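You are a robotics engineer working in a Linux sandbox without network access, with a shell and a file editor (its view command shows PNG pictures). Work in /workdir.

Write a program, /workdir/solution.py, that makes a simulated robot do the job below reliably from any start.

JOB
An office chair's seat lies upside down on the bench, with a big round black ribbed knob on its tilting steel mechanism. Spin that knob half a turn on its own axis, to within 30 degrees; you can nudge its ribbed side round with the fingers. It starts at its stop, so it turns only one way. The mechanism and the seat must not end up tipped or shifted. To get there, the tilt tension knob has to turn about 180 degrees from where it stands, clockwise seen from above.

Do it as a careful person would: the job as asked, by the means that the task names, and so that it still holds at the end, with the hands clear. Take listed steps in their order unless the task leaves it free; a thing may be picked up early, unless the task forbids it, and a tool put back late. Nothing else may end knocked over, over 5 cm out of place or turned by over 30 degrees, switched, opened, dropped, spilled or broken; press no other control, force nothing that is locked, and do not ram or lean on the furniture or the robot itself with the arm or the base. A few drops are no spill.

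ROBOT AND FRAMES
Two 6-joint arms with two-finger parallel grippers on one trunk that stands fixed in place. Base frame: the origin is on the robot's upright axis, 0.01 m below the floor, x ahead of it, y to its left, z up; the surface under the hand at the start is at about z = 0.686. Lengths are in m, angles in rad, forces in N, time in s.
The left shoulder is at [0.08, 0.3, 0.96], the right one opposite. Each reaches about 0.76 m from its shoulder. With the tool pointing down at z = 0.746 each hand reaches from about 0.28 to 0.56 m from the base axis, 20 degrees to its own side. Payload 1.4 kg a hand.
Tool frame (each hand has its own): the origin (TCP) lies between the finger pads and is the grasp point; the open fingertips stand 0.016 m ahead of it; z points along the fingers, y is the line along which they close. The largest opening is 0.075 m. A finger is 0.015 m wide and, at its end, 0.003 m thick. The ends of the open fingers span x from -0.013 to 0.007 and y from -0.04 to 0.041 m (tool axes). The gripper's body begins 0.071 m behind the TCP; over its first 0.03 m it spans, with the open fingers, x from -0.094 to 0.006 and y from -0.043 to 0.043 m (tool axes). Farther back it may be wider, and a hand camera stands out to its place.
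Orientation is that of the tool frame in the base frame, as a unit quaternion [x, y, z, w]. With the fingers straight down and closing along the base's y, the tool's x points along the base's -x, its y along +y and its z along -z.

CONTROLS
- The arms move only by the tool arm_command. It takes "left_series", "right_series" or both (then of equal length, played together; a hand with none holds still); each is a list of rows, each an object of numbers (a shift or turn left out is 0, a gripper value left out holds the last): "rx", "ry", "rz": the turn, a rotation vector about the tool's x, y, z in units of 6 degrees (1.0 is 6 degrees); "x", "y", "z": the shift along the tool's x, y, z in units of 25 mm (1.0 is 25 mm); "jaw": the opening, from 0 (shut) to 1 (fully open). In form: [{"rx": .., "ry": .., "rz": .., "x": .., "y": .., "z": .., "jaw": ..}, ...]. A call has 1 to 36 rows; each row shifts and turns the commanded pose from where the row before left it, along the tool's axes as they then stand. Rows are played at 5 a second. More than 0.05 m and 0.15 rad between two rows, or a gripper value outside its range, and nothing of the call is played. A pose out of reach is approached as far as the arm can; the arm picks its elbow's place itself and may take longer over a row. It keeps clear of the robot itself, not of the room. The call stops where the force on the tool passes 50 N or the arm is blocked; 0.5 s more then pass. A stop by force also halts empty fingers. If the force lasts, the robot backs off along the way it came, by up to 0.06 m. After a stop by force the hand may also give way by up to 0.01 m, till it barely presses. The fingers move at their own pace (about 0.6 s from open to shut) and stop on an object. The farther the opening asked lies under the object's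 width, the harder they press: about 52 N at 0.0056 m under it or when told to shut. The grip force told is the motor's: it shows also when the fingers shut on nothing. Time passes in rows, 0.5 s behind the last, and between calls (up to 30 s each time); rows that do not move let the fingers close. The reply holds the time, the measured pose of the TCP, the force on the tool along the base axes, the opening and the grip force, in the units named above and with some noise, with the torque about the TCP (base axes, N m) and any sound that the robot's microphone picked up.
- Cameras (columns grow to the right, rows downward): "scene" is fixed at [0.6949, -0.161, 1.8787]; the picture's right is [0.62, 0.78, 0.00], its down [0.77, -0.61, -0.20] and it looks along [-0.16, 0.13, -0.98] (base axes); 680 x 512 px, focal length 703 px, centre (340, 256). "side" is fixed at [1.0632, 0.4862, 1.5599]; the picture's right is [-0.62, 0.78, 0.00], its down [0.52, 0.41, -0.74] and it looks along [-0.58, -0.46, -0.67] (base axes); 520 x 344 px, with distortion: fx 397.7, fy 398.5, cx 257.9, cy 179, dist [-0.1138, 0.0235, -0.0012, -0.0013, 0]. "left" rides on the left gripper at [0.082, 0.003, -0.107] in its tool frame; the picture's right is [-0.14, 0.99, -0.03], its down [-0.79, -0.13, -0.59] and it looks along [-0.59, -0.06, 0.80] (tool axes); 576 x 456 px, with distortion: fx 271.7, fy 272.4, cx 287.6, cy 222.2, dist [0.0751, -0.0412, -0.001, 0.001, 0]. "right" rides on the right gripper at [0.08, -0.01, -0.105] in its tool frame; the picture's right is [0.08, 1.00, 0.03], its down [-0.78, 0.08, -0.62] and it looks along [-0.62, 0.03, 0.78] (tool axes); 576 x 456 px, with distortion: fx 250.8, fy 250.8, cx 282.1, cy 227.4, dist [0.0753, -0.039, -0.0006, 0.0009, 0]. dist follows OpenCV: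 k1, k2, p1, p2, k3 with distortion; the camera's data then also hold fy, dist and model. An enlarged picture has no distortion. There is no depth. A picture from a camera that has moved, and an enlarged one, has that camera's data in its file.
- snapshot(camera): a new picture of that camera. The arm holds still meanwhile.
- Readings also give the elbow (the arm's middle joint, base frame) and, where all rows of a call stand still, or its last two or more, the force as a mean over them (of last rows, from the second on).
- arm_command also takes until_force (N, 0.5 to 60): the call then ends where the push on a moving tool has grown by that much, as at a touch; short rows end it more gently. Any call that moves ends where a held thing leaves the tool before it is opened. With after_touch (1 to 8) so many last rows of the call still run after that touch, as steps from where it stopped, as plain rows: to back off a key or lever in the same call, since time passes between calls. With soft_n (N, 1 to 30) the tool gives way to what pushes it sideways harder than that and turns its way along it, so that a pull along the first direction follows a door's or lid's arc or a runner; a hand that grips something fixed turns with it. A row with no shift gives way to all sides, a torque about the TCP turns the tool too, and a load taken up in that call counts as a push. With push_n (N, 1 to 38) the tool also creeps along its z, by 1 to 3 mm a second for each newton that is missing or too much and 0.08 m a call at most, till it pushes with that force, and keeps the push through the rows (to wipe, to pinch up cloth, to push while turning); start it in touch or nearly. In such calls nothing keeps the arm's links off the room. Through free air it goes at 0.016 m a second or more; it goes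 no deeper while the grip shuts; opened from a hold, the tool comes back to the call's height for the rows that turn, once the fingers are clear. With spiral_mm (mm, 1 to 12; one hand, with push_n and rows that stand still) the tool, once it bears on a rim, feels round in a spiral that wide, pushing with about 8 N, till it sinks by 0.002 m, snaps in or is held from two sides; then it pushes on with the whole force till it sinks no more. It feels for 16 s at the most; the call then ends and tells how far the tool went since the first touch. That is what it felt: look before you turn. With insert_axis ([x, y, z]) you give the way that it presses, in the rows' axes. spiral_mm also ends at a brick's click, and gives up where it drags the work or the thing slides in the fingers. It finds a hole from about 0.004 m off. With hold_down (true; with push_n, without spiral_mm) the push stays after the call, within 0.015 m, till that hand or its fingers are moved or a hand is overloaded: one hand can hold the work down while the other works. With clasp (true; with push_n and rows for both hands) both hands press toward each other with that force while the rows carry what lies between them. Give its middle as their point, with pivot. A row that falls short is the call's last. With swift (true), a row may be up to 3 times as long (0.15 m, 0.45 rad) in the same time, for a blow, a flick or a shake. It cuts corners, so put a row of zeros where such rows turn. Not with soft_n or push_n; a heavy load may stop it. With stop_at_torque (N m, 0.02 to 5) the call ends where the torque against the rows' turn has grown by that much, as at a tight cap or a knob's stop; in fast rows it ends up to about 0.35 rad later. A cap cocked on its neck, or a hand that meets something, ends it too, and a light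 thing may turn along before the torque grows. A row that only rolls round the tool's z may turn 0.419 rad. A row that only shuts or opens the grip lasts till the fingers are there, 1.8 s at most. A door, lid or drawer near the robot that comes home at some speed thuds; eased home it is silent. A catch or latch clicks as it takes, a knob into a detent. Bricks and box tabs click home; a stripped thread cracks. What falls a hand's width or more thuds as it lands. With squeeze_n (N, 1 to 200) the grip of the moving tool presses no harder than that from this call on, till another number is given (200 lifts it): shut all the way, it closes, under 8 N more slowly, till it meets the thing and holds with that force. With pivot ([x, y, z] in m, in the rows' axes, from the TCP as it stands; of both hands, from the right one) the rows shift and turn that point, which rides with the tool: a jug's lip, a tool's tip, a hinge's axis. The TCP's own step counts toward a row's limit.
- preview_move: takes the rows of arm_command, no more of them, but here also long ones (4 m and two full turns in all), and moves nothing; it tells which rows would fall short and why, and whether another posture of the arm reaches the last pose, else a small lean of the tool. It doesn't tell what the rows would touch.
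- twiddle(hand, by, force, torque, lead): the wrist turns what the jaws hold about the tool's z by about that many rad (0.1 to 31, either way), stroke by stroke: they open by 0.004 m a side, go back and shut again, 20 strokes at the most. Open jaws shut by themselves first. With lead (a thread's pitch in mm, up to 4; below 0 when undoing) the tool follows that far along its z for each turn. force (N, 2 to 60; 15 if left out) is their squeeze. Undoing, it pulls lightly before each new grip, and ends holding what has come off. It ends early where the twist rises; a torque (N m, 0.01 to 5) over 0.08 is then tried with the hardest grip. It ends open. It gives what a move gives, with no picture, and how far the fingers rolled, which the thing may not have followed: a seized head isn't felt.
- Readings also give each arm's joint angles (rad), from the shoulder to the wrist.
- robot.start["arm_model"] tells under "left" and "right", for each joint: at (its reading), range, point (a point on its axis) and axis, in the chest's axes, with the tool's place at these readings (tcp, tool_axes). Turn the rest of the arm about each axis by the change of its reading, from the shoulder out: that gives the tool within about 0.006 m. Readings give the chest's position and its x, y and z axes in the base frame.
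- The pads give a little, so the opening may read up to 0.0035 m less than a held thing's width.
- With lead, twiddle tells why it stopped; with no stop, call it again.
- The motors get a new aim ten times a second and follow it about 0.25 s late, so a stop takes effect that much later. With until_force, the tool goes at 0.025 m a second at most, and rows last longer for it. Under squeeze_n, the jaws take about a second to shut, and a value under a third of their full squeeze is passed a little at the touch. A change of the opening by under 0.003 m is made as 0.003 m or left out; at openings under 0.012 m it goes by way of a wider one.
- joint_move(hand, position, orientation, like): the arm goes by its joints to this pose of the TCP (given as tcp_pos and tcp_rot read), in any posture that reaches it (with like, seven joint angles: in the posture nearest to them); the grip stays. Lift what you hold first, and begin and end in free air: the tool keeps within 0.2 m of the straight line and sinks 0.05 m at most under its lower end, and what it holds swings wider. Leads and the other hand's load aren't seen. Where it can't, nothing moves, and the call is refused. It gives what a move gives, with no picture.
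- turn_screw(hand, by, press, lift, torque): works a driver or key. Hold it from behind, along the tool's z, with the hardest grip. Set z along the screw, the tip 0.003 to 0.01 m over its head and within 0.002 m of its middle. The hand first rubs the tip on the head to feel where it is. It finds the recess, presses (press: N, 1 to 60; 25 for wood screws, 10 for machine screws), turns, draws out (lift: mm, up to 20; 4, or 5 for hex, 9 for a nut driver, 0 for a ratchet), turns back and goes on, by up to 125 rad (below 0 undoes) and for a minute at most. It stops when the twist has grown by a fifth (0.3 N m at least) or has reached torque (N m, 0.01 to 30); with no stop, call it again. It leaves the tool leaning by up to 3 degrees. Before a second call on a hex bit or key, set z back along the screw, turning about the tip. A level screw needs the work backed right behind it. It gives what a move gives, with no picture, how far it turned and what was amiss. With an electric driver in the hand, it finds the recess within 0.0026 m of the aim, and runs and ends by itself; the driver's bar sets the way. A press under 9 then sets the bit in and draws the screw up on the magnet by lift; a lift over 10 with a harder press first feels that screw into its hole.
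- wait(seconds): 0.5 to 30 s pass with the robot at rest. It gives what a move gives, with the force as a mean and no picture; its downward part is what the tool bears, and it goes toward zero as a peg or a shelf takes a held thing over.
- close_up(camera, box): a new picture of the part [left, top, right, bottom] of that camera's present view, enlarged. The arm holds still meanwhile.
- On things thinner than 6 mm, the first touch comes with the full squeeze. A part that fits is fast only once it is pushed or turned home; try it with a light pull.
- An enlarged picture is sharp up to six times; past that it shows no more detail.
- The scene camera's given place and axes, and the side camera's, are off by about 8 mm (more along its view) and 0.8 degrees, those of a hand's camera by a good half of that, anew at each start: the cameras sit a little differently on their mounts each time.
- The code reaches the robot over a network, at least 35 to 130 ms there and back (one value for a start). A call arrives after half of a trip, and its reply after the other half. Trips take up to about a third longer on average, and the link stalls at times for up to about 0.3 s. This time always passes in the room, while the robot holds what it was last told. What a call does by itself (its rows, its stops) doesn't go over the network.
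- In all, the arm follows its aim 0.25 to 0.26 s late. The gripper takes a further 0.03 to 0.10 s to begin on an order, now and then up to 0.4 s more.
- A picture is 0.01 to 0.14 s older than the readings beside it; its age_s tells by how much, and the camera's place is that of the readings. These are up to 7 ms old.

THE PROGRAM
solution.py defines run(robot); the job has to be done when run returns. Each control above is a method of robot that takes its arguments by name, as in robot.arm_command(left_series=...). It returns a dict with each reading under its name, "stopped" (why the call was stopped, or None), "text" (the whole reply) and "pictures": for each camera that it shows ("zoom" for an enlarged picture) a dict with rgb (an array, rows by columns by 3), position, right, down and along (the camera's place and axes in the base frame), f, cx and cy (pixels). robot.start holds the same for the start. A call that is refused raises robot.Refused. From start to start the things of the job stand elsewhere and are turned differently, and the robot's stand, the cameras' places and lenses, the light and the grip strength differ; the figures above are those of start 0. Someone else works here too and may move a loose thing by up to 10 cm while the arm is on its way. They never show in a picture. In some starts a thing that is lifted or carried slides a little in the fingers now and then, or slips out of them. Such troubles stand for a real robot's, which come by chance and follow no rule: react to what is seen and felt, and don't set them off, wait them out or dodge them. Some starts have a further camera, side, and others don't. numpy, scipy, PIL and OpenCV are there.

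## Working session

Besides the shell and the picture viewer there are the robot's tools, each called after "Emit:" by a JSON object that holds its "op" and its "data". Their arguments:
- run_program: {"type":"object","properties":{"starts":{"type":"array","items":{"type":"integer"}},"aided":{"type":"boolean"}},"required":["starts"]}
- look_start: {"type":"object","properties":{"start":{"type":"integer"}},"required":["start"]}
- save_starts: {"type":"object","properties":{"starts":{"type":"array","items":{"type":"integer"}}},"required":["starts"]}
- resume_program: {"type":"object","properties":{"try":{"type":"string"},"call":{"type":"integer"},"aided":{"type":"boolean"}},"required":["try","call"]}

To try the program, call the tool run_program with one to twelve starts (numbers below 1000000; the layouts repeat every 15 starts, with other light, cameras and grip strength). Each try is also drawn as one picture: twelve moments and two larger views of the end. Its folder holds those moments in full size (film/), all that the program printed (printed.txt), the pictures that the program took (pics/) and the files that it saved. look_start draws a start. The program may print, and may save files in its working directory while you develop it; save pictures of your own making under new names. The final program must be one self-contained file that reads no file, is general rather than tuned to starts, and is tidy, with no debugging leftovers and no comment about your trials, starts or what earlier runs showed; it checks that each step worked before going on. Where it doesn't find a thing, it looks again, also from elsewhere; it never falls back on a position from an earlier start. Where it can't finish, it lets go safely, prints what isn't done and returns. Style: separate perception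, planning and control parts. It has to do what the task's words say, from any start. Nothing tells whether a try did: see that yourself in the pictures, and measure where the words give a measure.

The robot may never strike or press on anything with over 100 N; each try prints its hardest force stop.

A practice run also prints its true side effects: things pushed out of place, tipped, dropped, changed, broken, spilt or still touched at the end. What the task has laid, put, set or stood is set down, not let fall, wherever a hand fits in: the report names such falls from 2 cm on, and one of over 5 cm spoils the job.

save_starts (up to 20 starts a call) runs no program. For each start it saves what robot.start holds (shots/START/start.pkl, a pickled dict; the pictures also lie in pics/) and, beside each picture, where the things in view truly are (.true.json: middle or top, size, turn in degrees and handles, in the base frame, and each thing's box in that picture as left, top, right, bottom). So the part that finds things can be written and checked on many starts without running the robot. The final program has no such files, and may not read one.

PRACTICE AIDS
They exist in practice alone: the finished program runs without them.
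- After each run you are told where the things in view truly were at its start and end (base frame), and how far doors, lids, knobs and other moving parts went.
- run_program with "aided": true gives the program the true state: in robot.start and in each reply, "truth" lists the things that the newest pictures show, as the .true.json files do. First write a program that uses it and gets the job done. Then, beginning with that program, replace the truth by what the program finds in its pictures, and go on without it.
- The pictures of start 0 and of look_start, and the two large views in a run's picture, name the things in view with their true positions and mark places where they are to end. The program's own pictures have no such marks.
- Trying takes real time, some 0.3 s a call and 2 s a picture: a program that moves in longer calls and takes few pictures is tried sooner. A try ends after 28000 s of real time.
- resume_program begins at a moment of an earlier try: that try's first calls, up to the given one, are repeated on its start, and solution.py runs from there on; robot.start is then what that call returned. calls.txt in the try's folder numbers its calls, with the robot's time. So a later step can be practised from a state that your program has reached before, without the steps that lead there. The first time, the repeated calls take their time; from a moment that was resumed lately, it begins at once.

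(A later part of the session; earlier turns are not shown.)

View /workdir/runs/010_start3/film.png

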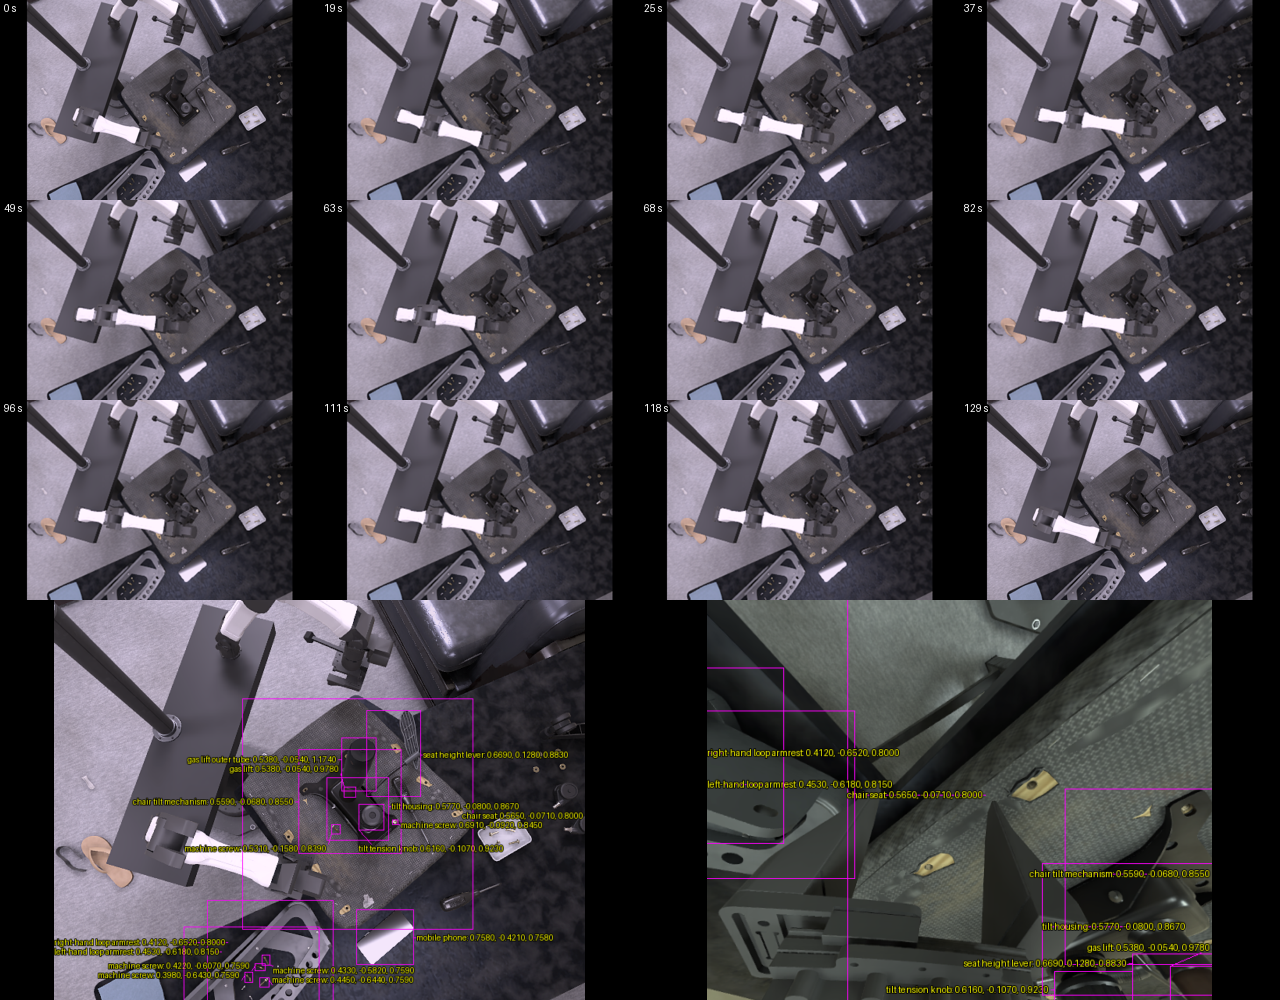

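Emit:
{"op": "run_program", "data": {"starts": [0,1,2,4,5,6,7,8,9,11,13,14], "aided": true}}

```text
start 0: the program ran to its end; ended at 13 s after 2 calls; force stops 0; side effects: none; picture: runs/011_start0/film.png
truly, at the start (base frame, m): tilt tension knob middle [0.585, -0.04, 0.839], turned to 0.0 degrees (shut 0.0, open 720.0); chair seat middle [0.536, -0.012, 0.728], turned 61.0 degrees; left-hand loop armrest middle [0.487, -0.511, 0.741], turned -113.0 degrees; seat height lever middle [0.611, 0.176, 0.802], turned to -0.0 degrees (shut 0.0, open 9.0); machine screw middle [0.513, -0.093, 0.763], turned -129.0 degrees; machine screw middle [0.465, -0.481, 0.691], turned -146.0 degrees; machine screw middle [0.458, -0.504, 0.691], turned 102.0 degrees; small trim screw middle [0.505, -0.484, 0.688], turned -91.0 degrees; machine screw middle [0.44, -0.539, 0.691], turned 72.0 degrees; machine screw middle [0.482, -0.536, 0.691], turned -8.0 degrees; right-hand loop armrest middle [0.453, -0.545, 0.728], turned -115.0 degrees; gas lift middle [0.511, 0.001, 0.888], turned 45.0 degrees; tilt housing middle [0.548, -0.019, 0.788], turned to -0.0 degrees (shut 0.0, open 10.0); chair tilt mechanism middle [0.531, -0.01, 0.777], turned 61.0 degrees; small trim screw middle [0.466, -0.582, 0.688], turned -161.0 degrees; long cross-head screwdriver middle [0.686, 0.024, 0.77], turned 137.0 degrees
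truly, at the end (base frame, m): tilt tension knob middle [0.585, -0.04, 0.839], turned to 0.0 degrees (shut 0.0, open 720.0); chair seat middle [0.536, -0.012, 0.728], turned 61.0 degrees; gas lift outer tube middle [0.511, 0.001, 1.064], slid to -0.0 (shut 0.0, open 0.097); gas lift middle [0.511, 0.001, 0.888], turned 45.0 degrees; machine screw middle [0.513, -0.093, 0.763], turned -129.0 degrees; seat height lever middle [0.611, 0.176, 0.802], turned to -0.0 degrees (shut 0.0, open 9.0); tilt housing middle [0.548, -0.019, 0.788], turned to -0.0 degrees (shut 0.0, open 10.0); chair tilt mechanism middle [0.531, -0.01, 0.777], turned 61.0 degrees; machine screw middle [0.651, -0.02, 0.768], turned 61.0 degrees; long cross-head screwdriver middle [0.686, 0.024, 0.77], turned 137.0 degrees; left-hand loop armrest middle [0.487, -0.511, 0.741], turned -113.0 degrees; mobile phone middle [0.795, -0.276, 0.69], turned 136.0 degrees; machine screw middle [0.465, -0.481, 0.691], turned -146.0 degrees; machine screw middle [0.458, -0.504, 0.691], turned 102.0 degrees
truly, parts that move: tilt tension knob turns from 0 (shut) to 720 (open) degrees: 0 at the start, 0 to 0 on the way, 0 at the end; seat height lever turns from 0 (shut) to 9 (open) degrees: -0 at the start, -0 to -0 on the way, -0 at the end; tilt housing turns from 0 (shut) to 10 (open) degrees: -0 at the start, -0 to -0 on the way, -0 at the end; gas lift outer tube slides from 0 (shut) to 97 (open) mm: -0 at the start, -0 to -0 on the way, -0 at the end
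ints)))
                     ~~~~~~~~~^^^^^^^^^^^^^^^^^^^^^^^^^^^^^^^^^^^^^^^^^^^^^^^^^^^^^^^^^^^^^^^^^^^^^^^^^^^^^^^^^
  File "solution.py", line 524, in plan_path
    raise Failed("the %s arm can't reach the pose it needs" % arm.side)
<run_path>.Failed: the right arm can't reach the pose it needs

start 1: the program ran to its end; ended at 151 s after 95 calls; force stops 0; side effects: none; picture: runs/011_start1/film.png
truly, at the start (base frame, m): tilt tension knob middle [0.614, -0.026, 0.794], turned to 0.0 degrees (shut 0.0, open 720.0); chair seat middle [0.567, 0.001, 0.686], turned 60.0 degrees; gas lift outer tube middle [0.542, 0.015, 1.011], slid to -0.0 (shut 0.0, open 0.093); gas lift middle [0.542, 0.015, 0.841], turned 44.0 degrees; machine screw middle [0.543, -0.077, 0.72], turned -130.0 degrees; tilt housing middle [0.578, -0.006, 0.744], turned to -0.0 degrees (shut 0.0, open 10.0); chair tilt mechanism middle [0.562, 0.003, 0.734], turned 60.0 degrees
truly, at the end (base frame, m): tilt tension knob middle [0.614, -0.027, 0.793], turned to 176.1 degrees (shut 0.0, open 720.0); chair seat middle [0.567, 0.001, 0.686], turned 60.0 degrees; gas lift outer tube middle [0.542, 0.015, 1.011], slid to -0.0 (shut 0.0, open 0.093); gas lift middle [0.542, 0.015, 0.841], turned 44.0 degrees; machine screw middle [0.543, -0.076, 0.72], turned -130.0 degrees; tilt housing middle [0.578, -0.006, 0.744], turned to -0.0 degrees (shut 0.0, open 10.0); chair tilt mechanism middle [0.562, 0.003, 0.734], turned 60.0 degrees
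truly, parts that move: tilt tension knob turns from 0 (shut) to 720 (open) degrees: 0 at the start, 0 to 176.1 on the way, 176.1 at the end; gas lift outer tube slides from 0 (shut) to 93 (open) mm: -0 at the start, -0 to -0 on the way, -0 at the end; tilt housing turns from 0 (shut) to 10 (open) degrees: -0 at the start, -0 to -0 on the way, -0 at the end; seat height lever turns from 0 (shut) to 9 (open) degrees: -0 at the start, -0 to -0 on the way, -0 at the end
turned 177

start 2: the program ran to its end; ended at 145 s after 96 calls; force stops 0; side effects: none; picture: runs/011_start2/film.png
truly, at the start (base frame, m): tilt tension knob middle [0.67, 0.019, 0.887], turned to 0.0 degrees (shut 0.0, open 720.0); chair seat middle [0.62, 0.052, 0.768], turned 57.0 degrees; left-hand loop armrest middle [0.53, -0.474, 0.783], turned -117.0 degrees; machine screw middle [0.51, -0.44, 0.729], turned -150.0 degrees; machine screw middle [0.5, -0.464, 0.729], turned 98.0 degrees; machine screw middle [0.478, -0.5, 0.729], turned 68.0 degrees; right-hand loop armrest middle [0.492, -0.507, 0.768], turned -119.0 degrees; machine screw middle [0.523, -0.499, 0.729], turned -12.0 degrees; gas lift middle [0.594, 0.068, 0.939], turned 41.0 degrees; seat height lever middle [0.714, 0.246, 0.847], turned to -0.0 degrees (shut 0.0, open 9.0); machine screw middle [0.59, -0.033, 0.806], turned -141.0 degrees; chair tilt mechanism middle [0.615, 0.055, 0.821], turned 57.0 degrees; tilt housing middle [0.632, 0.044, 0.832], turned to -0.0 degrees (shut 0.0, open 10.0); gas lift outer tube middle [0.594, 0.068, 1.125], slid to -0.0 (shut 0.0, open 0.103); long cross-head screwdriver middle [0.782, 0.079, 0.813], turned 133.0 degrees; blue rag middle [0.195, -0.66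, 0.727], its own corners [[0.187, -0.777, 0.727], [0.308, -0.67, 0.727], [0.204, -0.548, 0.728], [0.083, -0.655, 0.727]], 100% lying open
truly, at the end (base frame, m): tilt tension knob middle [0.67, 0.019, 0.886], turned to 179.6 degrees (shut 0.0, open 720.0); chair seat middle [0.62, 0.052, 0.768], turned 57.0 degrees; left-hand loop armrest middle [0.53, -0.474, 0.783], turned -117.0 degrees; machine screw middle [0.51, -0.44, 0.729], turned -150.0 degrees; machine screw middle [0.5, -0.464, 0.729], turned 98.0 degrees; machine screw middle [0.478, -0.5, 0.729], turned 68.0 degrees; right-hand loop armrest middle [0.492, -0.507, 0.768], turned -119.0 degrees; machine screw middle [0.523, -0.499, 0.729], turned -12.0 degrees; gas lift middle [0.594, 0.068, 0.939], turned 41.0 degrees; seat height lever middle [0.714, 0.245, 0.847], turned to -0.0 degrees (shut 0.0, open 9.0); machine screw middle [0.59, -0.033, 0.806], turned -141.0 degrees; chair tilt mechanism middle [0.615, 0.054, 0.821], turned 57.0 degrees; tilt housing middle [0.632, 0.043, 0.832], turned to -0.0 degrees (shut 0.0, open 10.0); gas lift outer tube middle [0.594, 0.068, 1.125], slid to -0.0 (shut 0.0, open 0.103); long cross-head screwdriver middle [0.782, 0.079, 0.813], turned 133.0 degrees; blue rag middle [0.195, -0.66, 0.727], its own corners [[0.187, -0.777, 0.727], [0.308, -0.67, 0.727], [0.204, -0.548, 0.728], [0.083, -0.655, 0.727]], 100% lying open
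truly, parts that move: tilt tension knob turns from 0 (shut) to 720 (open) degrees: 0 at the start, 0 to 179.6 on the way, 179.6 at the end; seat height lever turns from 0 (shut) to 9 (open) degrees: -0 at the start, -0 to -0 on the way, -0 at the end; tilt housing turns from 0 (shut) to 10 (open) degrees: -0 at the start, -0 to -0 on the way, -0 at the end; gas lift outer tube slides from 0 (shut) to 103 (open) mm: -0 at the start, -0 to -0 on the way, -0 at the end
turned 181

start 4: the program ran to its end; ended at 132 s after 81 calls; force stops 0; side effects: none; picture: runs/011_start4/film.png
truly, at the start (base frame, m): tilt tension knob middle [0.651, -0.036, 0.898], turned to 0.0 degrees (shut 0.0, open 720.0); chair seat middle [0.6, -0.001, 0.778], turned 57.0 degrees; left-hand loop armrest middle [0.503, -0.534, 0.793], turned -118.0 degrees; machine screw middle [0.482, -0.5, 0.738], turned -151.0 degrees; machine screw middle [0.472, -0.524, 0.738], turned 97.0 degrees; machine screw middle [0.569, -0.087, 0.816], turned -142.0 degrees; machine screw middle [0.45, -0.56, 0.738], turned 67.0 degrees; right-hand loop armrest middle [0.463, -0.568, 0.778], turned -120.0 degrees; machine screw middle [0.495, -0.56, 0.738], turned -13.0 degrees; seat height lever middle [0.698, 0.194, 0.858], turned to -0.0 degrees (shut 0.0, open 9.0); gas lift middle [0.574, 0.015, 0.951], turned 41.0 degrees; tilt housing middle [0.612, -0.01, 0.843], turned to -0.0 degrees (shut 0.0, open 10.0); chair tilt mechanism middle [0.595, 0.001, 0.831], turned 57.0 degrees; long cross-head screwdriver middle [0.765, 0.024, 0.824], turned 132.0 degrees; gas lift outer tube middle [0.574, 0.015, 1.14], slid to -0.0 (shut 0.0, open 0.104); machine screw middle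 [0.724, -0.02, 0.822], turned 57.0 degrees
truly, at the end (base frame, m): tilt tension knob middle [0.651, -0.036, 0.898], turned to 179.6 degrees (shut 0.0, open 720.0); chair seat middle [0.6, -0.001, 0.778], turned 57.0 degrees; left-hand loop armrest middle [0.503, -0.534, 0.793], turned -118.0 degrees; machine screw middle [0.482, -0.5, 0.738], turned -151.0 degrees; machine screw middle [0.472, -0.524, 0.738], turned 97.0 degrees; machine screw middle [0.569, -0.087, 0.816], turned -142.0 degrees; machine screw middle [0.45, -0.56, 0.738], turned 67.0 degrees; right-hand loop armrest middle [0.463, -0.568, 0.778], turned -120.0 degrees; machine screw middle [0.495, -0.56, 0.738], turned -13.0 degrees; seat height lever middle [0.698, 0.194, 0.858], turned to -0.0 degrees (shut 0.0, open 9.0); gas lift middle [0.574, 0.015, 0.951], turned 41.0 degrees; tilt housing middle [0.613, -0.01, 0.843], turned to -0.0 degrees (shut 0.0, open 10.0); chair tilt mechanism middle [0.595, 0.001, 0.831], turned 57.0 degrees; long cross-head screwdriver middle [0.765, 0.024, 0.824], turned 132.0 degrees; gas lift outer tube middle [0.574, 0.015, 1.14], slid to -0.0 (shut 0.0, open 0.104); machine screw middle [0.724, -0.02, 0.822], turned 57.0 degrees
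truly, parts that move: tilt tension knob turns from 0 (shut) to 720 (open) degrees: 0 at the start, 0 to 179.6 on the way, 179.6 at the end; seat height lever turns from 0 (shut) to 9 (open) degrees: -0 at the start, -0 to -0 on the way, -0 at the end; tilt housing turns from 0 (shut) to 10 (open) degrees: -0 at the start, -0 to -0 on the way, -0 at the end; gas lift outer tube slides from 0 (shut) to 104 (open) mm: -0 at the start, -0 to -0 on the way, -0 at the end
turned 180

start 5: the program ran to its end; ended at 139 s after 92 calls; force stops 0; side effects: none; picture: runs/011_start5/film.png
truly, at the start (base frame, m): tilt tension knob middle [0.562, 0.078, 0.786], turned to 0.0 degrees (shut 0.0, open 720.0); chair seat middle [0.513, 0.1, 0.679], turned 67.0 degrees; gas lift outer tube middle [0.487, 0.11, 1.0], slid to -0.0 (shut 0.0, open 0.092); gas lift middle [0.487, 0.11, 0.833], turned 51.0 degrees; tilt housing middle [0.525, 0.094, 0.737], turned to -0.0 degrees (shut 0.0, open 10.0); chair tilt mechanism middle [0.508, 0.102, 0.727], turned 67.0 degrees; machine screw middle [0.499, 0.021, 0.713], turned -123.0 degrees; seat height lever middle [0.566, 0.286, 0.751], turned to -0.0 degrees (shut 0.0, open 9.0); long cross-head screwdriver middle [0.652, 0.149, 0.72], turned 143.0 degrees
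truly, at the end (base frame, m): tilt tension knob middle [0.561, 0.078, 0.785], turned to 180.2 degrees (shut 0.0, open 720.0); chair seat middle [0.513, 0.1, 0.679], turned 67.0 degrees; gas lift outer tube middle [0.487, 0.11, 1.0], slid to -0.0 (shut 0.0, open 0.092); gas lift middle [0.487, 0.11, 0.833], turned 50.0 degrees; tilt housing middle [0.524, 0.094, 0.737], turned to -0.0 degrees (shut 0.0, open 10.0); chair tilt mechanism middle [0.507, 0.101, 0.727], turned 66.0 degrees; machine screw middle [0.499, 0.021, 0.713], turned -123.0 degrees; seat height lever middle [0.567, 0.285, 0.751], turned to -0.0 degrees (shut 0.0, open 9.0); long cross-head screwdriver middle [0.652, 0.149, 0.72], turned 143.0 degrees
truly, parts that move: tilt tension knob turns from 0 (shut) to 720 (open) degrees: 0 at the start, 0 to 180.2 on the way, 180.2 at the end; gas lift outer tube slides from 0 (shut) to 92 (open) mm: -0 at the start, -0 to -0 on the way, -0 at the end; tilt housing turns from 0 (shut) to 10 (open) degrees: -0 at the start, -0 to -0 on the way, -0 at the end; seat height lever turns from 0 (shut) to 9 (open) degrees: -0 at the start, -0 to -0 on the way, -0 at the end
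turned 181

start 6: the program ran to its end; ended at 136 s after 82 calls; force stops 0; side effects: none; picture: runs/011_start6/film.png
truly, at the start (base frame, m): tilt tension knob middle [0.581, 0.108, 0.79], turned to 0.0 degrees (shut 0.0, open 720.0); chair seat middle [0.531, 0.13, 0.682], turned 66.0 degrees; gas lift outer tube middle [0.506, 0.141, 1.005], slid to -0.0 (shut 0.0, open 0.093); left-hand loop armrest middle [0.521, -0.352, 0.695], turned -108.0 degrees; right-hand loop armrest middle [0.491, -0.387, 0.682], turned -111.0 degrees; machine screw middle [0.498, -0.325, 0.646], turned -142.0 degrees; machine screw middle [0.493, -0.347, 0.646], turned 106.0 degrees; machine screw middle [0.478, -0.382, 0.646], turned 76.0 degrees; small trim screw middle [0.478, -0.41, 0.644], turned 5.0 degrees; gas lift middle [0.506, 0.141, 0.837], turned 50.0 degrees; machine screw middle [0.522, -0.378, 0.646], turned 133.0 degrees; small trim screw middle [0.505, -0.423, 0.644], turned 75.0 degrees; tilt housing middle [0.543, 0.124, 0.74], turned to -0.0 degrees (shut 0.0, open 10.0); seat height lever middle [0.589, 0.316, 0.754], turned to -0.0 degrees (shut 0.0, open 9.0); chair tilt mechanism middle [0.527, 0.132, 0.73], turned 66.0 degrees; blue rag middle [0.246, -0.564, 0.645], its own corners [[0.255, -0.67, 0.645], [0.349, -0.558, 0.645], [0.239, -0.462, 0.646], [0.145, -0.574, 0.645]], 100% lying open
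truly, at the end (base frame, m): tilt tension knob middle [0.581, 0.107, 0.789], turned to 174.5 degrees (shut 0.0, open 720.0); chair seat middle [0.531, 0.13, 0.682], turned 66.0 degrees; gas lift outer tube middle [0.506, 0.141, 1.005], slid to -0.0 (shut 0.0, open 0.093); left-hand loop armrest middle [0.521, -0.352, 0.695], turned -108.0 degrees; right-hand loop armrest middle [0.491, -0.387, 0.682], turned -111.0 degrees; machine screw middle [0.498, -0.325, 0.646], turned -142.0 degrees; machine screw middle [0.493, -0.347, 0.646], turned 106.0 degrees; machine screw middle [0.478, -0.382, 0.646], turned 76.0 degrees; small trim screw middle [0.478, -0.41, 0.644], turned 5.0 degrees; small trim screw middle [0.537, -0.324, 0.644], turned -85.0 degrees; machine screw middle [0.522, -0.378, 0.646], turned 133.0 degrees; gas lift middle [0.506, 0.141, 0.837], turned 50.0 degrees; small trim screw middle [0.505, -0.423, 0.644], turned 75.0 degrees; tilt housing middle [0.543, 0.124, 0.74], turned to -0.0 degrees (shut 0.0, open 10.0); seat height lever middle [0.59, 0.316, 0.754], turned to -0.0 degrees (shut 0.0, open 9.0); chair tilt mechanism middle [0.526, 0.132, 0.73], turned 66.0 degrees
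truly, parts that move: tilt tension knob turns from 0 (shut) to 720 (open) degrees: 0 at the start, 0 to 174.5 on the way, 174.5 at the end; gas lift outer tube slides from 0 (shut) to 93 (open) mm: -0 at the start, -0 to -0 on the way, -0 at the end; tilt housing turns from 0 (shut) to 10 (open) degrees: -0 at the start, -0 to -0 on the way, -0 at the end; seat height lever turns from 0 (shut) to 9 (open) degrees: -0 at the start, -0 to -0 on the way, -0 at the end
turned 176

start 7: the program ran to its end; ended at 130 s after 79 calls; force stops 0; side effects: none; picture: runs/011_start7/film.png
truly, at the start (base frame, m): tilt tension knob middle [0.549, -0.01, 0.907], turned to 0.0 degrees (shut 0.0, open 720.0); chair seat middle [0.59, -0.057, 0.784], turned -139.0 degrees; seat height lever middle [0.441, -0.223, 0.866], turned to -0.0 degrees (shut 0.0, open 9.0); long cross-head screwdriver middle [0.42, -0.037, 0.831], turned -63.0 degrees; castor wheel middle [0.295, 0.564, 0.848], turned to 0.0 degrees (shut 0.0, open 360.0); chair castor middle [0.311, 0.572, 0.825], turned 128.0 degrees; castor wheel middle [0.323, 0.586, 0.848], turned to 0.0 degrees (shut 0.0, open 360.0); flat washer middle [0.46, 0.554, 0.739], turned 142.0 degrees; flat washer middle [0.409, 0.564, 0.739], turned 143.0 degrees; machine screw middle [0.473, -0.005, 0.829], turned -139.0 degrees; tilt housing middle [0.58, -0.045, 0.851], turned to -0.0 degrees (shut 0.0, open 10.0); gas lift middle [0.611, -0.08, 0.961], turned -155.0 degrees; chair tilt mechanism middle [0.594, -0.061, 0.839], turned -139.0 degrees; flat washer middle [0.388, 0.62, 0.739], turned -174.0 degrees; castor wheel middle [0.486, 0.656, 0.782], turned to -0.0 degrees (shut 0.0, open 360.0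); machine screw middle [0.644, 0.019, 0.823], turned 23.0 degrees
truly, at the end (base frame, m): tilt tension knob middle [0.549, -0.009, 0.907], turned to 179.4 degrees (shut 0.0, open 720.0); chair seat middle [0.59, -0.057, 0.784], turned -139.0 degrees; seat height lever middle [0.44, -0.222, 0.866], turned to -0.0 degrees (shut 0.0, open 9.0); long cross-head screwdriver middle [0.42, -0.037, 0.831], turned -63.0 degrees; castor wheel middle [0.295, 0.564, 0.848], turned to 0.0 degrees (shut 0.0, open 360.0); chair castor middle [0.311, 0.572, 0.825], turned 128.0 degrees; castor wheel middle [0.323, 0.586, 0.848], turned to 0.0 degrees (shut 0.0, open 360.0); flat washer middle [0.46, 0.554, 0.739], turned 142.0 degrees; machine screw middle [0.473, -0.005, 0.829], turned -139.0 degrees; flat washer middle [0.409, 0.564, 0.739], turned 143.0 degrees; tilt housing middle [0.58, -0.044, 0.851], turned to -0.0 degrees (shut 0.0, open 10.0); gas lift middle [0.611, -0.08, 0.961], turned -155.0 degrees; chair tilt mechanism middle [0.594, -0.06, 0.839], turned -139.0 degrees; flat washer middle [0.388, 0.62, 0.739], turned -174.0 degrees; machine screw middle [0.644, 0.019, 0.823], turned 23.0 degrees; castor wheel middle [0.486, 0.656, 0.782], turned to -0.0 degrees (shut 0.0, open 360.0)
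truly, parts that move: tilt tension knob turns from 0 (shut) to 720 (open) degrees: 0 at the start, 0 to 179.4 on the way, 179.4 at the end; seat height lever turns from 0 (shut) to 9 (open) degrees: -0 at the start, -0 to -0 on the way, -0 at the end; castor wheel turns from 0 (shut) to 360 (open) degrees: 0 at the start, 0 to 0 on the way, 0 at the end; castor wheel turns from 0 (shut) to 360 (open) degrees: 0 at the start, 0 to 0 on the way, 0 at the end; tilt housing turns from 0 (shut) to 10 (open) degrees: -0 at the start, -0 to -0 on the way, -0 at the end; castor wheel turns from 0 (shut) to 360 (open) degrees: -0 at the start, -0 to -0 on the way, -0 at the end; gas lift outer tube slides from 0 (shut) to 107 (open) mm: -0 at the start, -0 to -0 on the way, -0 at the end
turned 181

start 8: the program ran to its end; ended at 129 s after 80 calls; force stops 0; side effects: none; picture: runs/011_start8/film.png
truly, at the start (base frame, m): tilt tension knob middle [0.664, -0.051, 0.897], turned to 0.0 degrees (shut 0.0, open 720.0); chair seat middle [0.613, -0.017, 0.776], turned 58.0 degrees; left-hand loop armrest middle [0.525, -0.551, 0.791], turned -117.0 degrees; machine screw middle [0.503, -0.517, 0.736], turned -150.0 degrees; machine screw middle [0.583, -0.103, 0.814], turned -133.0 degrees; machine screw middle [0.494, -0.541, 0.736], turned 98.0 degrees; machine screw middle [0.472, -0.578, 0.736], turned 68.0 degrees; right-hand loop armrest middle [0.486, -0.585, 0.776], turned -119.0 degrees; machine screw middle [0.517, -0.577, 0.736], turned -12.0 degrees; seat height lever middle [0.707, 0.179, 0.857], turned to -0.0 degrees (shut 0.0, open 9.0); tilt housing middle [0.625, -0.026, 0.841], turned to -0.0 degrees (shut 0.0, open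 10.0); gas lift middle [0.587, -0.001, 0.949], turned 42.0 degrees; chair tilt mechanism middle [0.608, -0.015, 0.83], turned 58.0 degrees; long cross-head screwdriver middle [0.778, 0.011, 0.822], turned 133.0 degrees; gas lift outer tube middle [0.587, -0.001, 1.138], slid to -0.0 (shut 0.0, open 0.104); machine screw middle [0.737, -0.034, 0.82], turned 58.0 degrees
truly, at the end (base frame, m): tilt tension knob middle [0.664, -0.051, 0.896], turned to 179.4 degrees (shut 0.0, open 720.0); chair seat middle [0.613, -0.017, 0.776], turned 58.0 degrees; left-hand loop armrest middle [0.525, -0.551, 0.791], turned -117.0 degrees; machine screw middle [0.503, -0.517, 0.736], turned -150.0 degrees; machine screw middle [0.583, -0.103, 0.814], turned -133.0 degrees; machine screw middle [0.494, -0.541, 0.736], turned 98.0 degrees; machine screw middle [0.472, -0.578, 0.736], turned 68.0 degrees; right-hand loop armrest middle [0.486, -0.585, 0.776], turned -119.0 degrees; machine screw middle [0.517, -0.577, 0.736], turned -12.0 degrees; seat height lever middle [0.707, 0.179, 0.857], turned to -0.0 degrees (shut 0.0, open 9.0); tilt housing middle [0.626, -0.026, 0.841], turned to -0.0 degrees (shut 0.0, open 10.0); gas lift middle [0.587, -0.002, 0.949], turned 42.0 degrees; chair tilt mechanism middle [0.608, -0.015, 0.83], turned 58.0 degrees; long cross-head screwdriver middle [0.778, 0.011, 0.822], turned 133.0 degrees; machine screw middle [0.737, -0.034, 0.82], turned 58.0 degrees; gas lift outer tube middle [0.587, -0.002, 1.138], slid to -0.0 (shut 0.0, open 0.104)
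truly, parts that move: tilt tension knob turns from 0 (shut) to 720 (open) degrees: 0 at the start, 0 to 179.4 on the way, 179.4 at the end; seat height lever turns from 0 (shut) to 9 (open) degrees: -0 at the start, -0 to -0 on the way, -0 at the end; tilt housing turns from 0 (shut) to 10 (open) degrees: -0 at the start, -0 to -0 on the way, -0 at the end; gas lift outer tube slides from 0 (shut) to 104 (open) mm: -0 at the start, -0 to -0 on the way, -0 at the end
turned 181

start 9: the program ran to its end; ended at 171 s after 121 calls; force stops 0; side effects: none; picture: runs/011_start9/film.png
truly, at the start (base frame, m): tilt tension knob middle [0.668, 0.009, 0.914], turned to 0.0 degrees (shut 0.0, open 720.0); chair seat middle [0.615, 0.043, 0.79], turned 58.0 degrees; left-hand loop armrest middle [0.527, -0.504, 0.806], turned -116.0 degrees; machine screw middle [0.505, -0.469, 0.749], turned -150.0 degrees; machine screw middle [0.496, -0.494, 0.749], turned 98.0 degrees; machine screw middle [0.473, -0.531, 0.749], turned 68.0 degrees; right-hand loop armrest middle [0.487, -0.539, 0.791], turned -119.0 degrees; machine screw middle [0.52, -0.53, 0.749], turned -12.0 degrees; seat height lever middle [0.71, 0.245, 0.873], turned to -0.0 degrees (shut 0.0, open 9.0); machine screw middle [0.585, -0.046, 0.829], turned -146.0 degrees; gas lift middle [0.588, 0.059, 0.968], turned 42.0 degrees; chair tilt mechanism middle [0.61, 0.046, 0.845], turned 58.0 degrees; tilt housing middle [0.628, 0.034, 0.857], turned to -0.0 degrees (shut 0.0, open 10.0); long cross-head screwdriver middle [0.783, 0.073, 0.837], turned 134.0 degrees; gas lift outer tube middle [0.588, 0.059, 1.161], slid to -0.0 (shut 0.0, open 0.107); machine screw middle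 [0.742, 0.027, 0.835], turned 58.0 degrees
truly, at the end (base frame, m): tilt tension knob middle [0.666, 0.009, 0.913], turned to 179.0 degrees (shut 0.0, open 720.0); chair seat middle [0.615, 0.043, 0.79], turned 58.0 degrees; left-hand loop armrest middle [0.527, -0.504, 0.806], turned -116.0 degrees; machine screw middle [0.505, -0.469, 0.749], turned -150.0 degrees; machine screw middle [0.496, -0.494, 0.749], turned 98.0 degrees; machine screw middle [0.473, -0.531, 0.749], turned 68.0 degrees; right-hand loop armrest middle [0.487, -0.539, 0.791], turned -119.0 degrees; machine screw middle [0.52, -0.53, 0.749], turned -12.0 degrees; seat height lever middle [0.711, 0.244, 0.873], turned to -0.0 degrees (shut 0.0, open 9.0); machine screw middle [0.585, -0.046, 0.829], turned -146.0 degrees; gas lift middle [0.587, 0.059, 0.968], turned 41.0 degrees; chair tilt mechanism middle [0.609, 0.045, 0.845], turned 57.0 degrees; tilt housing middle [0.627, 0.034, 0.857], turned to -0.0 degrees (shut 0.0, open 10.0); long cross-head screwdriver middle [0.783, 0.073, 0.837], turned 134.0 degrees; gas lift outer tube middle [0.587, 0.059, 1.161], slid to -0.0 (shut 0.0, open 0.107); machine screw middle [0.742, 0.027, 0.835], turned 58.0 degrees
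truly, parts that move: tilt tension knob turns from 0 (shut) to 720 (open) degrees: 0 at the start, 0 to 179 on the way, 179 at the end; seat height lever turns from 0 (shut) to 9 (open) degrees: -0 at the start, -0 to -0 on the way, -0 at the end; tilt housing turns from 0 (shut) to 10 (open) degrees: -0 at the start, -0 to -0 on the way, -0 at the end; gas lift outer tube slides from 0 (shut) to 107 (open) mm: -0 at the start, -0 to -0 on the way, -0 at the end
turned 180

start 11: the program ran to its end; ended at 13 s after 2 calls; force stops 0; side effects: none; picture: runs/011_start11/film.png
truly, at the start (base frame, m): tilt tension knob middle [0.538, -0.06, 0.791], turned to 0.0 degrees (shut 0.0, open 720.0); chair seat middle [0.494, -0.029, 0.685], turned 55.0 degrees; gas lift outer tube middle [0.472, -0.014, 1.005], slid to -0.0 (shut 0.0, open 0.092); gas lift middle [0.472, -0.014, 0.838], turned 39.0 degrees; machine screw middle [0.465, -0.103, 0.718], turned -135.0 degrees; tilt housing middle [0.505, -0.037, 0.742], turned to -0.0 degrees (shut 0.0, open 10.0); chair tilt mechanism middle [0.49, -0.026, 0.732], turned 55.0 degrees; seat height lever middle [0.584, 0.142, 0.756], turned to -0.0 degrees (shut 0.0, open 9.0); machine screw middle [0.603, -0.047, 0.723], turned 55.0 degrees
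truly, at the end (base frame, m): tilt tension knob middle [0.538, -0.06, 0.791], turned to 0.0 degrees (shut 0.0, open 720.0); chair seat middle [0.494, -0.029, 0.685], turned 55.0 degrees; gas lift outer tube middle [0.472, -0.014, 1.005], slid to -0.0 (shut 0.0, open 0.092); gas lift middle [0.472, -0.014, 0.838], turned 39.0 degrees; machine screw middle [0.465, -0.103, 0.718], turned -135.0 degrees; tilt housing middle [0.505, -0.037, 0.742], turned to -0.0 degrees (shut 0.0, open 10.0); chair tilt mechanism middle [0.49, -0.026, 0.732], turned 55.0 degrees; machine screw middle [0.603, -0.047, 0.723], turned 55.0 degrees; long cross-head screwdriver middle [0.641, -0.009, 0.726], turned 131.0 degrees; left-hand loop armrest middle [0.398, -0.498, 0.698], turned -119.0 degrees; seat height lever middle [0.584, 0.142, 0.756], turned to -0.0 degrees (shut 0.0, open 9.0); machine screw middle [0.381, -0.467, 0.649], turned -152.0 degrees; mobile phone middle [0.723, -0.342, 0.649], turned 175.0 degrees; machine screw middle [0.371, -0.488, 0.649], turned 96.0 degrees
truly, parts that move: tilt tension knob turns from 0 (shut) to 720 (open) degrees: 0 at the start, 0 to 0 on the way, 0 at the end; gas lift outer tube slides from 0 (shut) to 92 (open) mm: -0 at the start, -0 to -0 on the way, -0 at the end; tilt housing turns from 0 (shut) to 10 (open) degrees: -0 at the start, -0 to -0 on the way, -0 at the end; seat height lever turns from 0 (shut) to 9 (open) degrees: -0 at the start, -0 to -0 on the way, -0 at the end
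ints)))
                     ~~~~~~~~~^^^^^^^^^^^^^^^^^^^^^^^^^^^^^^^^^^^^^^^^^^^^^^^^^^^^^^^^^^^^^^^^^^^^^^^^^^^^^^^^^
  File "solution.py", line 524, in plan_path
    raise Failed("the %s arm can't reach the pose it needs" % arm.side)
<run_path>.Failed: the right arm can't reach the pose it needs

start 13: the program ran to its end; ended at 13 s after 2 calls; force stops 0; side effects: none; picture: runs/011_start13/film.png
truly, at the start (base frame, m): tilt tension knob middle [0.628, -0.062, 0.801], turned to 0.0 degrees (shut 0.0, open 720.0); chair seat middle [0.582, -0.033, 0.693], turned 58.0 degrees; gas lift outer tube middle [0.558, -0.019, 1.019], slid to -0.0 (shut 0.0, open 0.094); gas lift middle [0.558, -0.019, 0.849], turned 42.0 degrees; machine screw middle [0.556, -0.11, 0.727], turned -132.0 degrees; tilt housing middle [0.593, -0.04, 0.752], turned to -0.0 degrees (shut 0.0, open 10.0)
truly, at the end (base frame, m): tilt tension knob middle [0.628, -0.062, 0.801], turned to 0.0 degrees (shut 0.0, open 720.0); chair seat middle [0.582, -0.033, 0.693], turned 58.0 degrees; gas lift outer tube middle [0.558, -0.019, 1.019], slid to -0.0 (shut 0.0, open 0.094); gas lift middle [0.558, -0.019, 0.849], turned 42.0 degrees; machine screw middle [0.556, -0.11, 0.727], turned -132.0 degrees; tilt housing middle [0.593, -0.04, 0.752], turned to -0.0 degrees (shut 0.0, open 10.0); chair tilt mechanism middle [0.577, -0.031, 0.741], turned 58.0 degrees; machine screw middle [0.693, -0.046, 0.733], turned 58.0 degrees; long cross-head screwdriver middle [0.729, -0.006, 0.734], turned 134.0 degrees; left-hand loop armrest middle [0.507, -0.513, 0.707], turned -116.0 degrees; machine screw middle [0.489, -0.482, 0.657], turned -144.0 degrees; seat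 height lever middle [0.664, 0.145, 0.765], turned to -0.0 degrees (shut 0.0, open 9.0)
truly, parts that move: tilt tension knob turns from 0 (shut) to 720 (open) degrees: 0 at the start, 0 to 0 on the way, 0 at the end; gas lift outer tube slides from 0 (shut) to 94 (open) mm: -0 at the start, -0 to -0 on the way, -0 at the end; tilt housing turns from 0 (shut) to 10 (open) degrees: -0 at the start, -0 to -0 on the way, -0 at the end; seat height lever turns from 0 (shut) to 9 (open) degrees: -0 at the start, -0 to -0 on the way, -0 at the end
ints)))
                     ~~~~~~~~~^^^^^^^^^^^^^^^^^^^^^^^^^^^^^^^^^^^^^^^^^^^^^^^^^^^^^^^^^^^^^^^^^^^^^^^^^^^^^^^^^
  File "solution.py", line 524, in plan_path
    raise Failed("the %s arm can't reach the pose it needs" % arm.side)
<run_path>.Failed: the right arm can't reach the pose it needs

start 14: the program ran to its end; ended at 130 s after 88 calls; force stops 0; side effects: none; picture: runs/011_start14/film.png
truly, at the start (base frame, m): tilt tension knob middle [0.618, -0.076, 0.913], turned to 0.0 degrees (shut 0.0, open 720.0); chair seat middle [0.566, -0.042, 0.79], turned 58.0 degrees; machine screw middle [0.536, -0.129, 0.829], turned -132.0 degrees; left-hand loop armrest middle [0.479, -0.587, 0.805], turned -116.0 degrees; machine screw middle [0.457, -0.552, 0.75], turned -150.0 degrees; seat height lever middle [0.66, 0.159, 0.872], turned to -0.0 degrees (shut 0.0, open 9.0); tilt housing middle [0.578, -0.051, 0.857], turned to -0.0 degrees (shut 0.0, open 10.0); chair tilt mechanism middle [0.56, -0.04, 0.845], turned 58.0 degrees; machine screw middle [0.448, -0.577, 0.75], turned 98.0 degrees; gas lift middle [0.539, -0.026, 0.967], turned 42.0 degrees; machine screw middle [0.426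, -0.614, 0.75], turned 68.0 degrees; machine screw middle [0.472, -0.613, 0.75], turned -12.0 degrees; right-hand loop armrest middle [0.44, -0.622, 0.791], turned -119.0 degrees; machine screw middle [0.692, -0.058, 0.835], turned 58.0 degrees; long cross-head screwdriver middle [0.733, -0.012, 0.838], turned 134.0 degrees; mobile phone middle [0.778, -0.365, 0.749], turned 144.0 degrees
truly, at the end (base frame, m): tilt tension knob middle [0.617, -0.076, 0.912], turned to 178.2 degrees (shut 0.0, open 720.0); chair seat middle [0.566, -0.042, 0.79], turned 58.0 degrees; machine screw middle [0.536, -0.129, 0.829], turned -132.0 degrees; left-hand loop armrest middle [0.479, -0.587, 0.805], turned -116.0 degrees; machine screw middle [0.457, -0.552, 0.75], turned -150.0 degrees; seat height lever middle [0.66, 0.159, 0.872], turned to -0.0 degrees (shut 0.0, open 9.0); machine screw middle [0.448, -0.577, 0.75], turned 98.0 degrees; tilt housing middle [0.578, -0.051, 0.857], turned to -0.0 degrees (shut 0.0, open 10.0); chair tilt mechanism middle [0.56, -0.04, 0.845], turned 58.0 degrees; gas lift middle [0.538, -0.026, 0.967], turned 42.0 degrees; machine screw middle [0.426, -0.614, 0.75], turned 68.0 degrees; machine screw middle [0.472, -0.613, 0.75], turned -12.0 degrees; right-hand loop armrest middle [0.44, -0.622, 0.791], turned -119.0 degrees; machine screw middle [0.692, -0.058, 0.835], turned 58.0 degrees; long cross-head screwdriver middle [0.733, -0.012, 0.838], turned 134.0 degrees; mobile phone middle [0.778, -0.365, 0.749], turned 144.0 degrees
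truly, parts that move: tilt tension knob turns from 0 (shut) to 720 (open) degrees: 0 at the start, 0 to 178.2 on the way, 178.2 at the end; seat height lever turns from 0 (shut) to 9 (open) degrees: -0 at the start, -0 to -0 on the way, -0 at the end; tilt housing turns from 0 (shut) to 10 (open) degrees: -0 at the start, -0 to -0 on the way, -0 at the end; gas lift outer tube slides from 0 (shut) to 106 (open) mm: -0 at the start, -0 to -0 on the way, -0 at the end
turned 180
```

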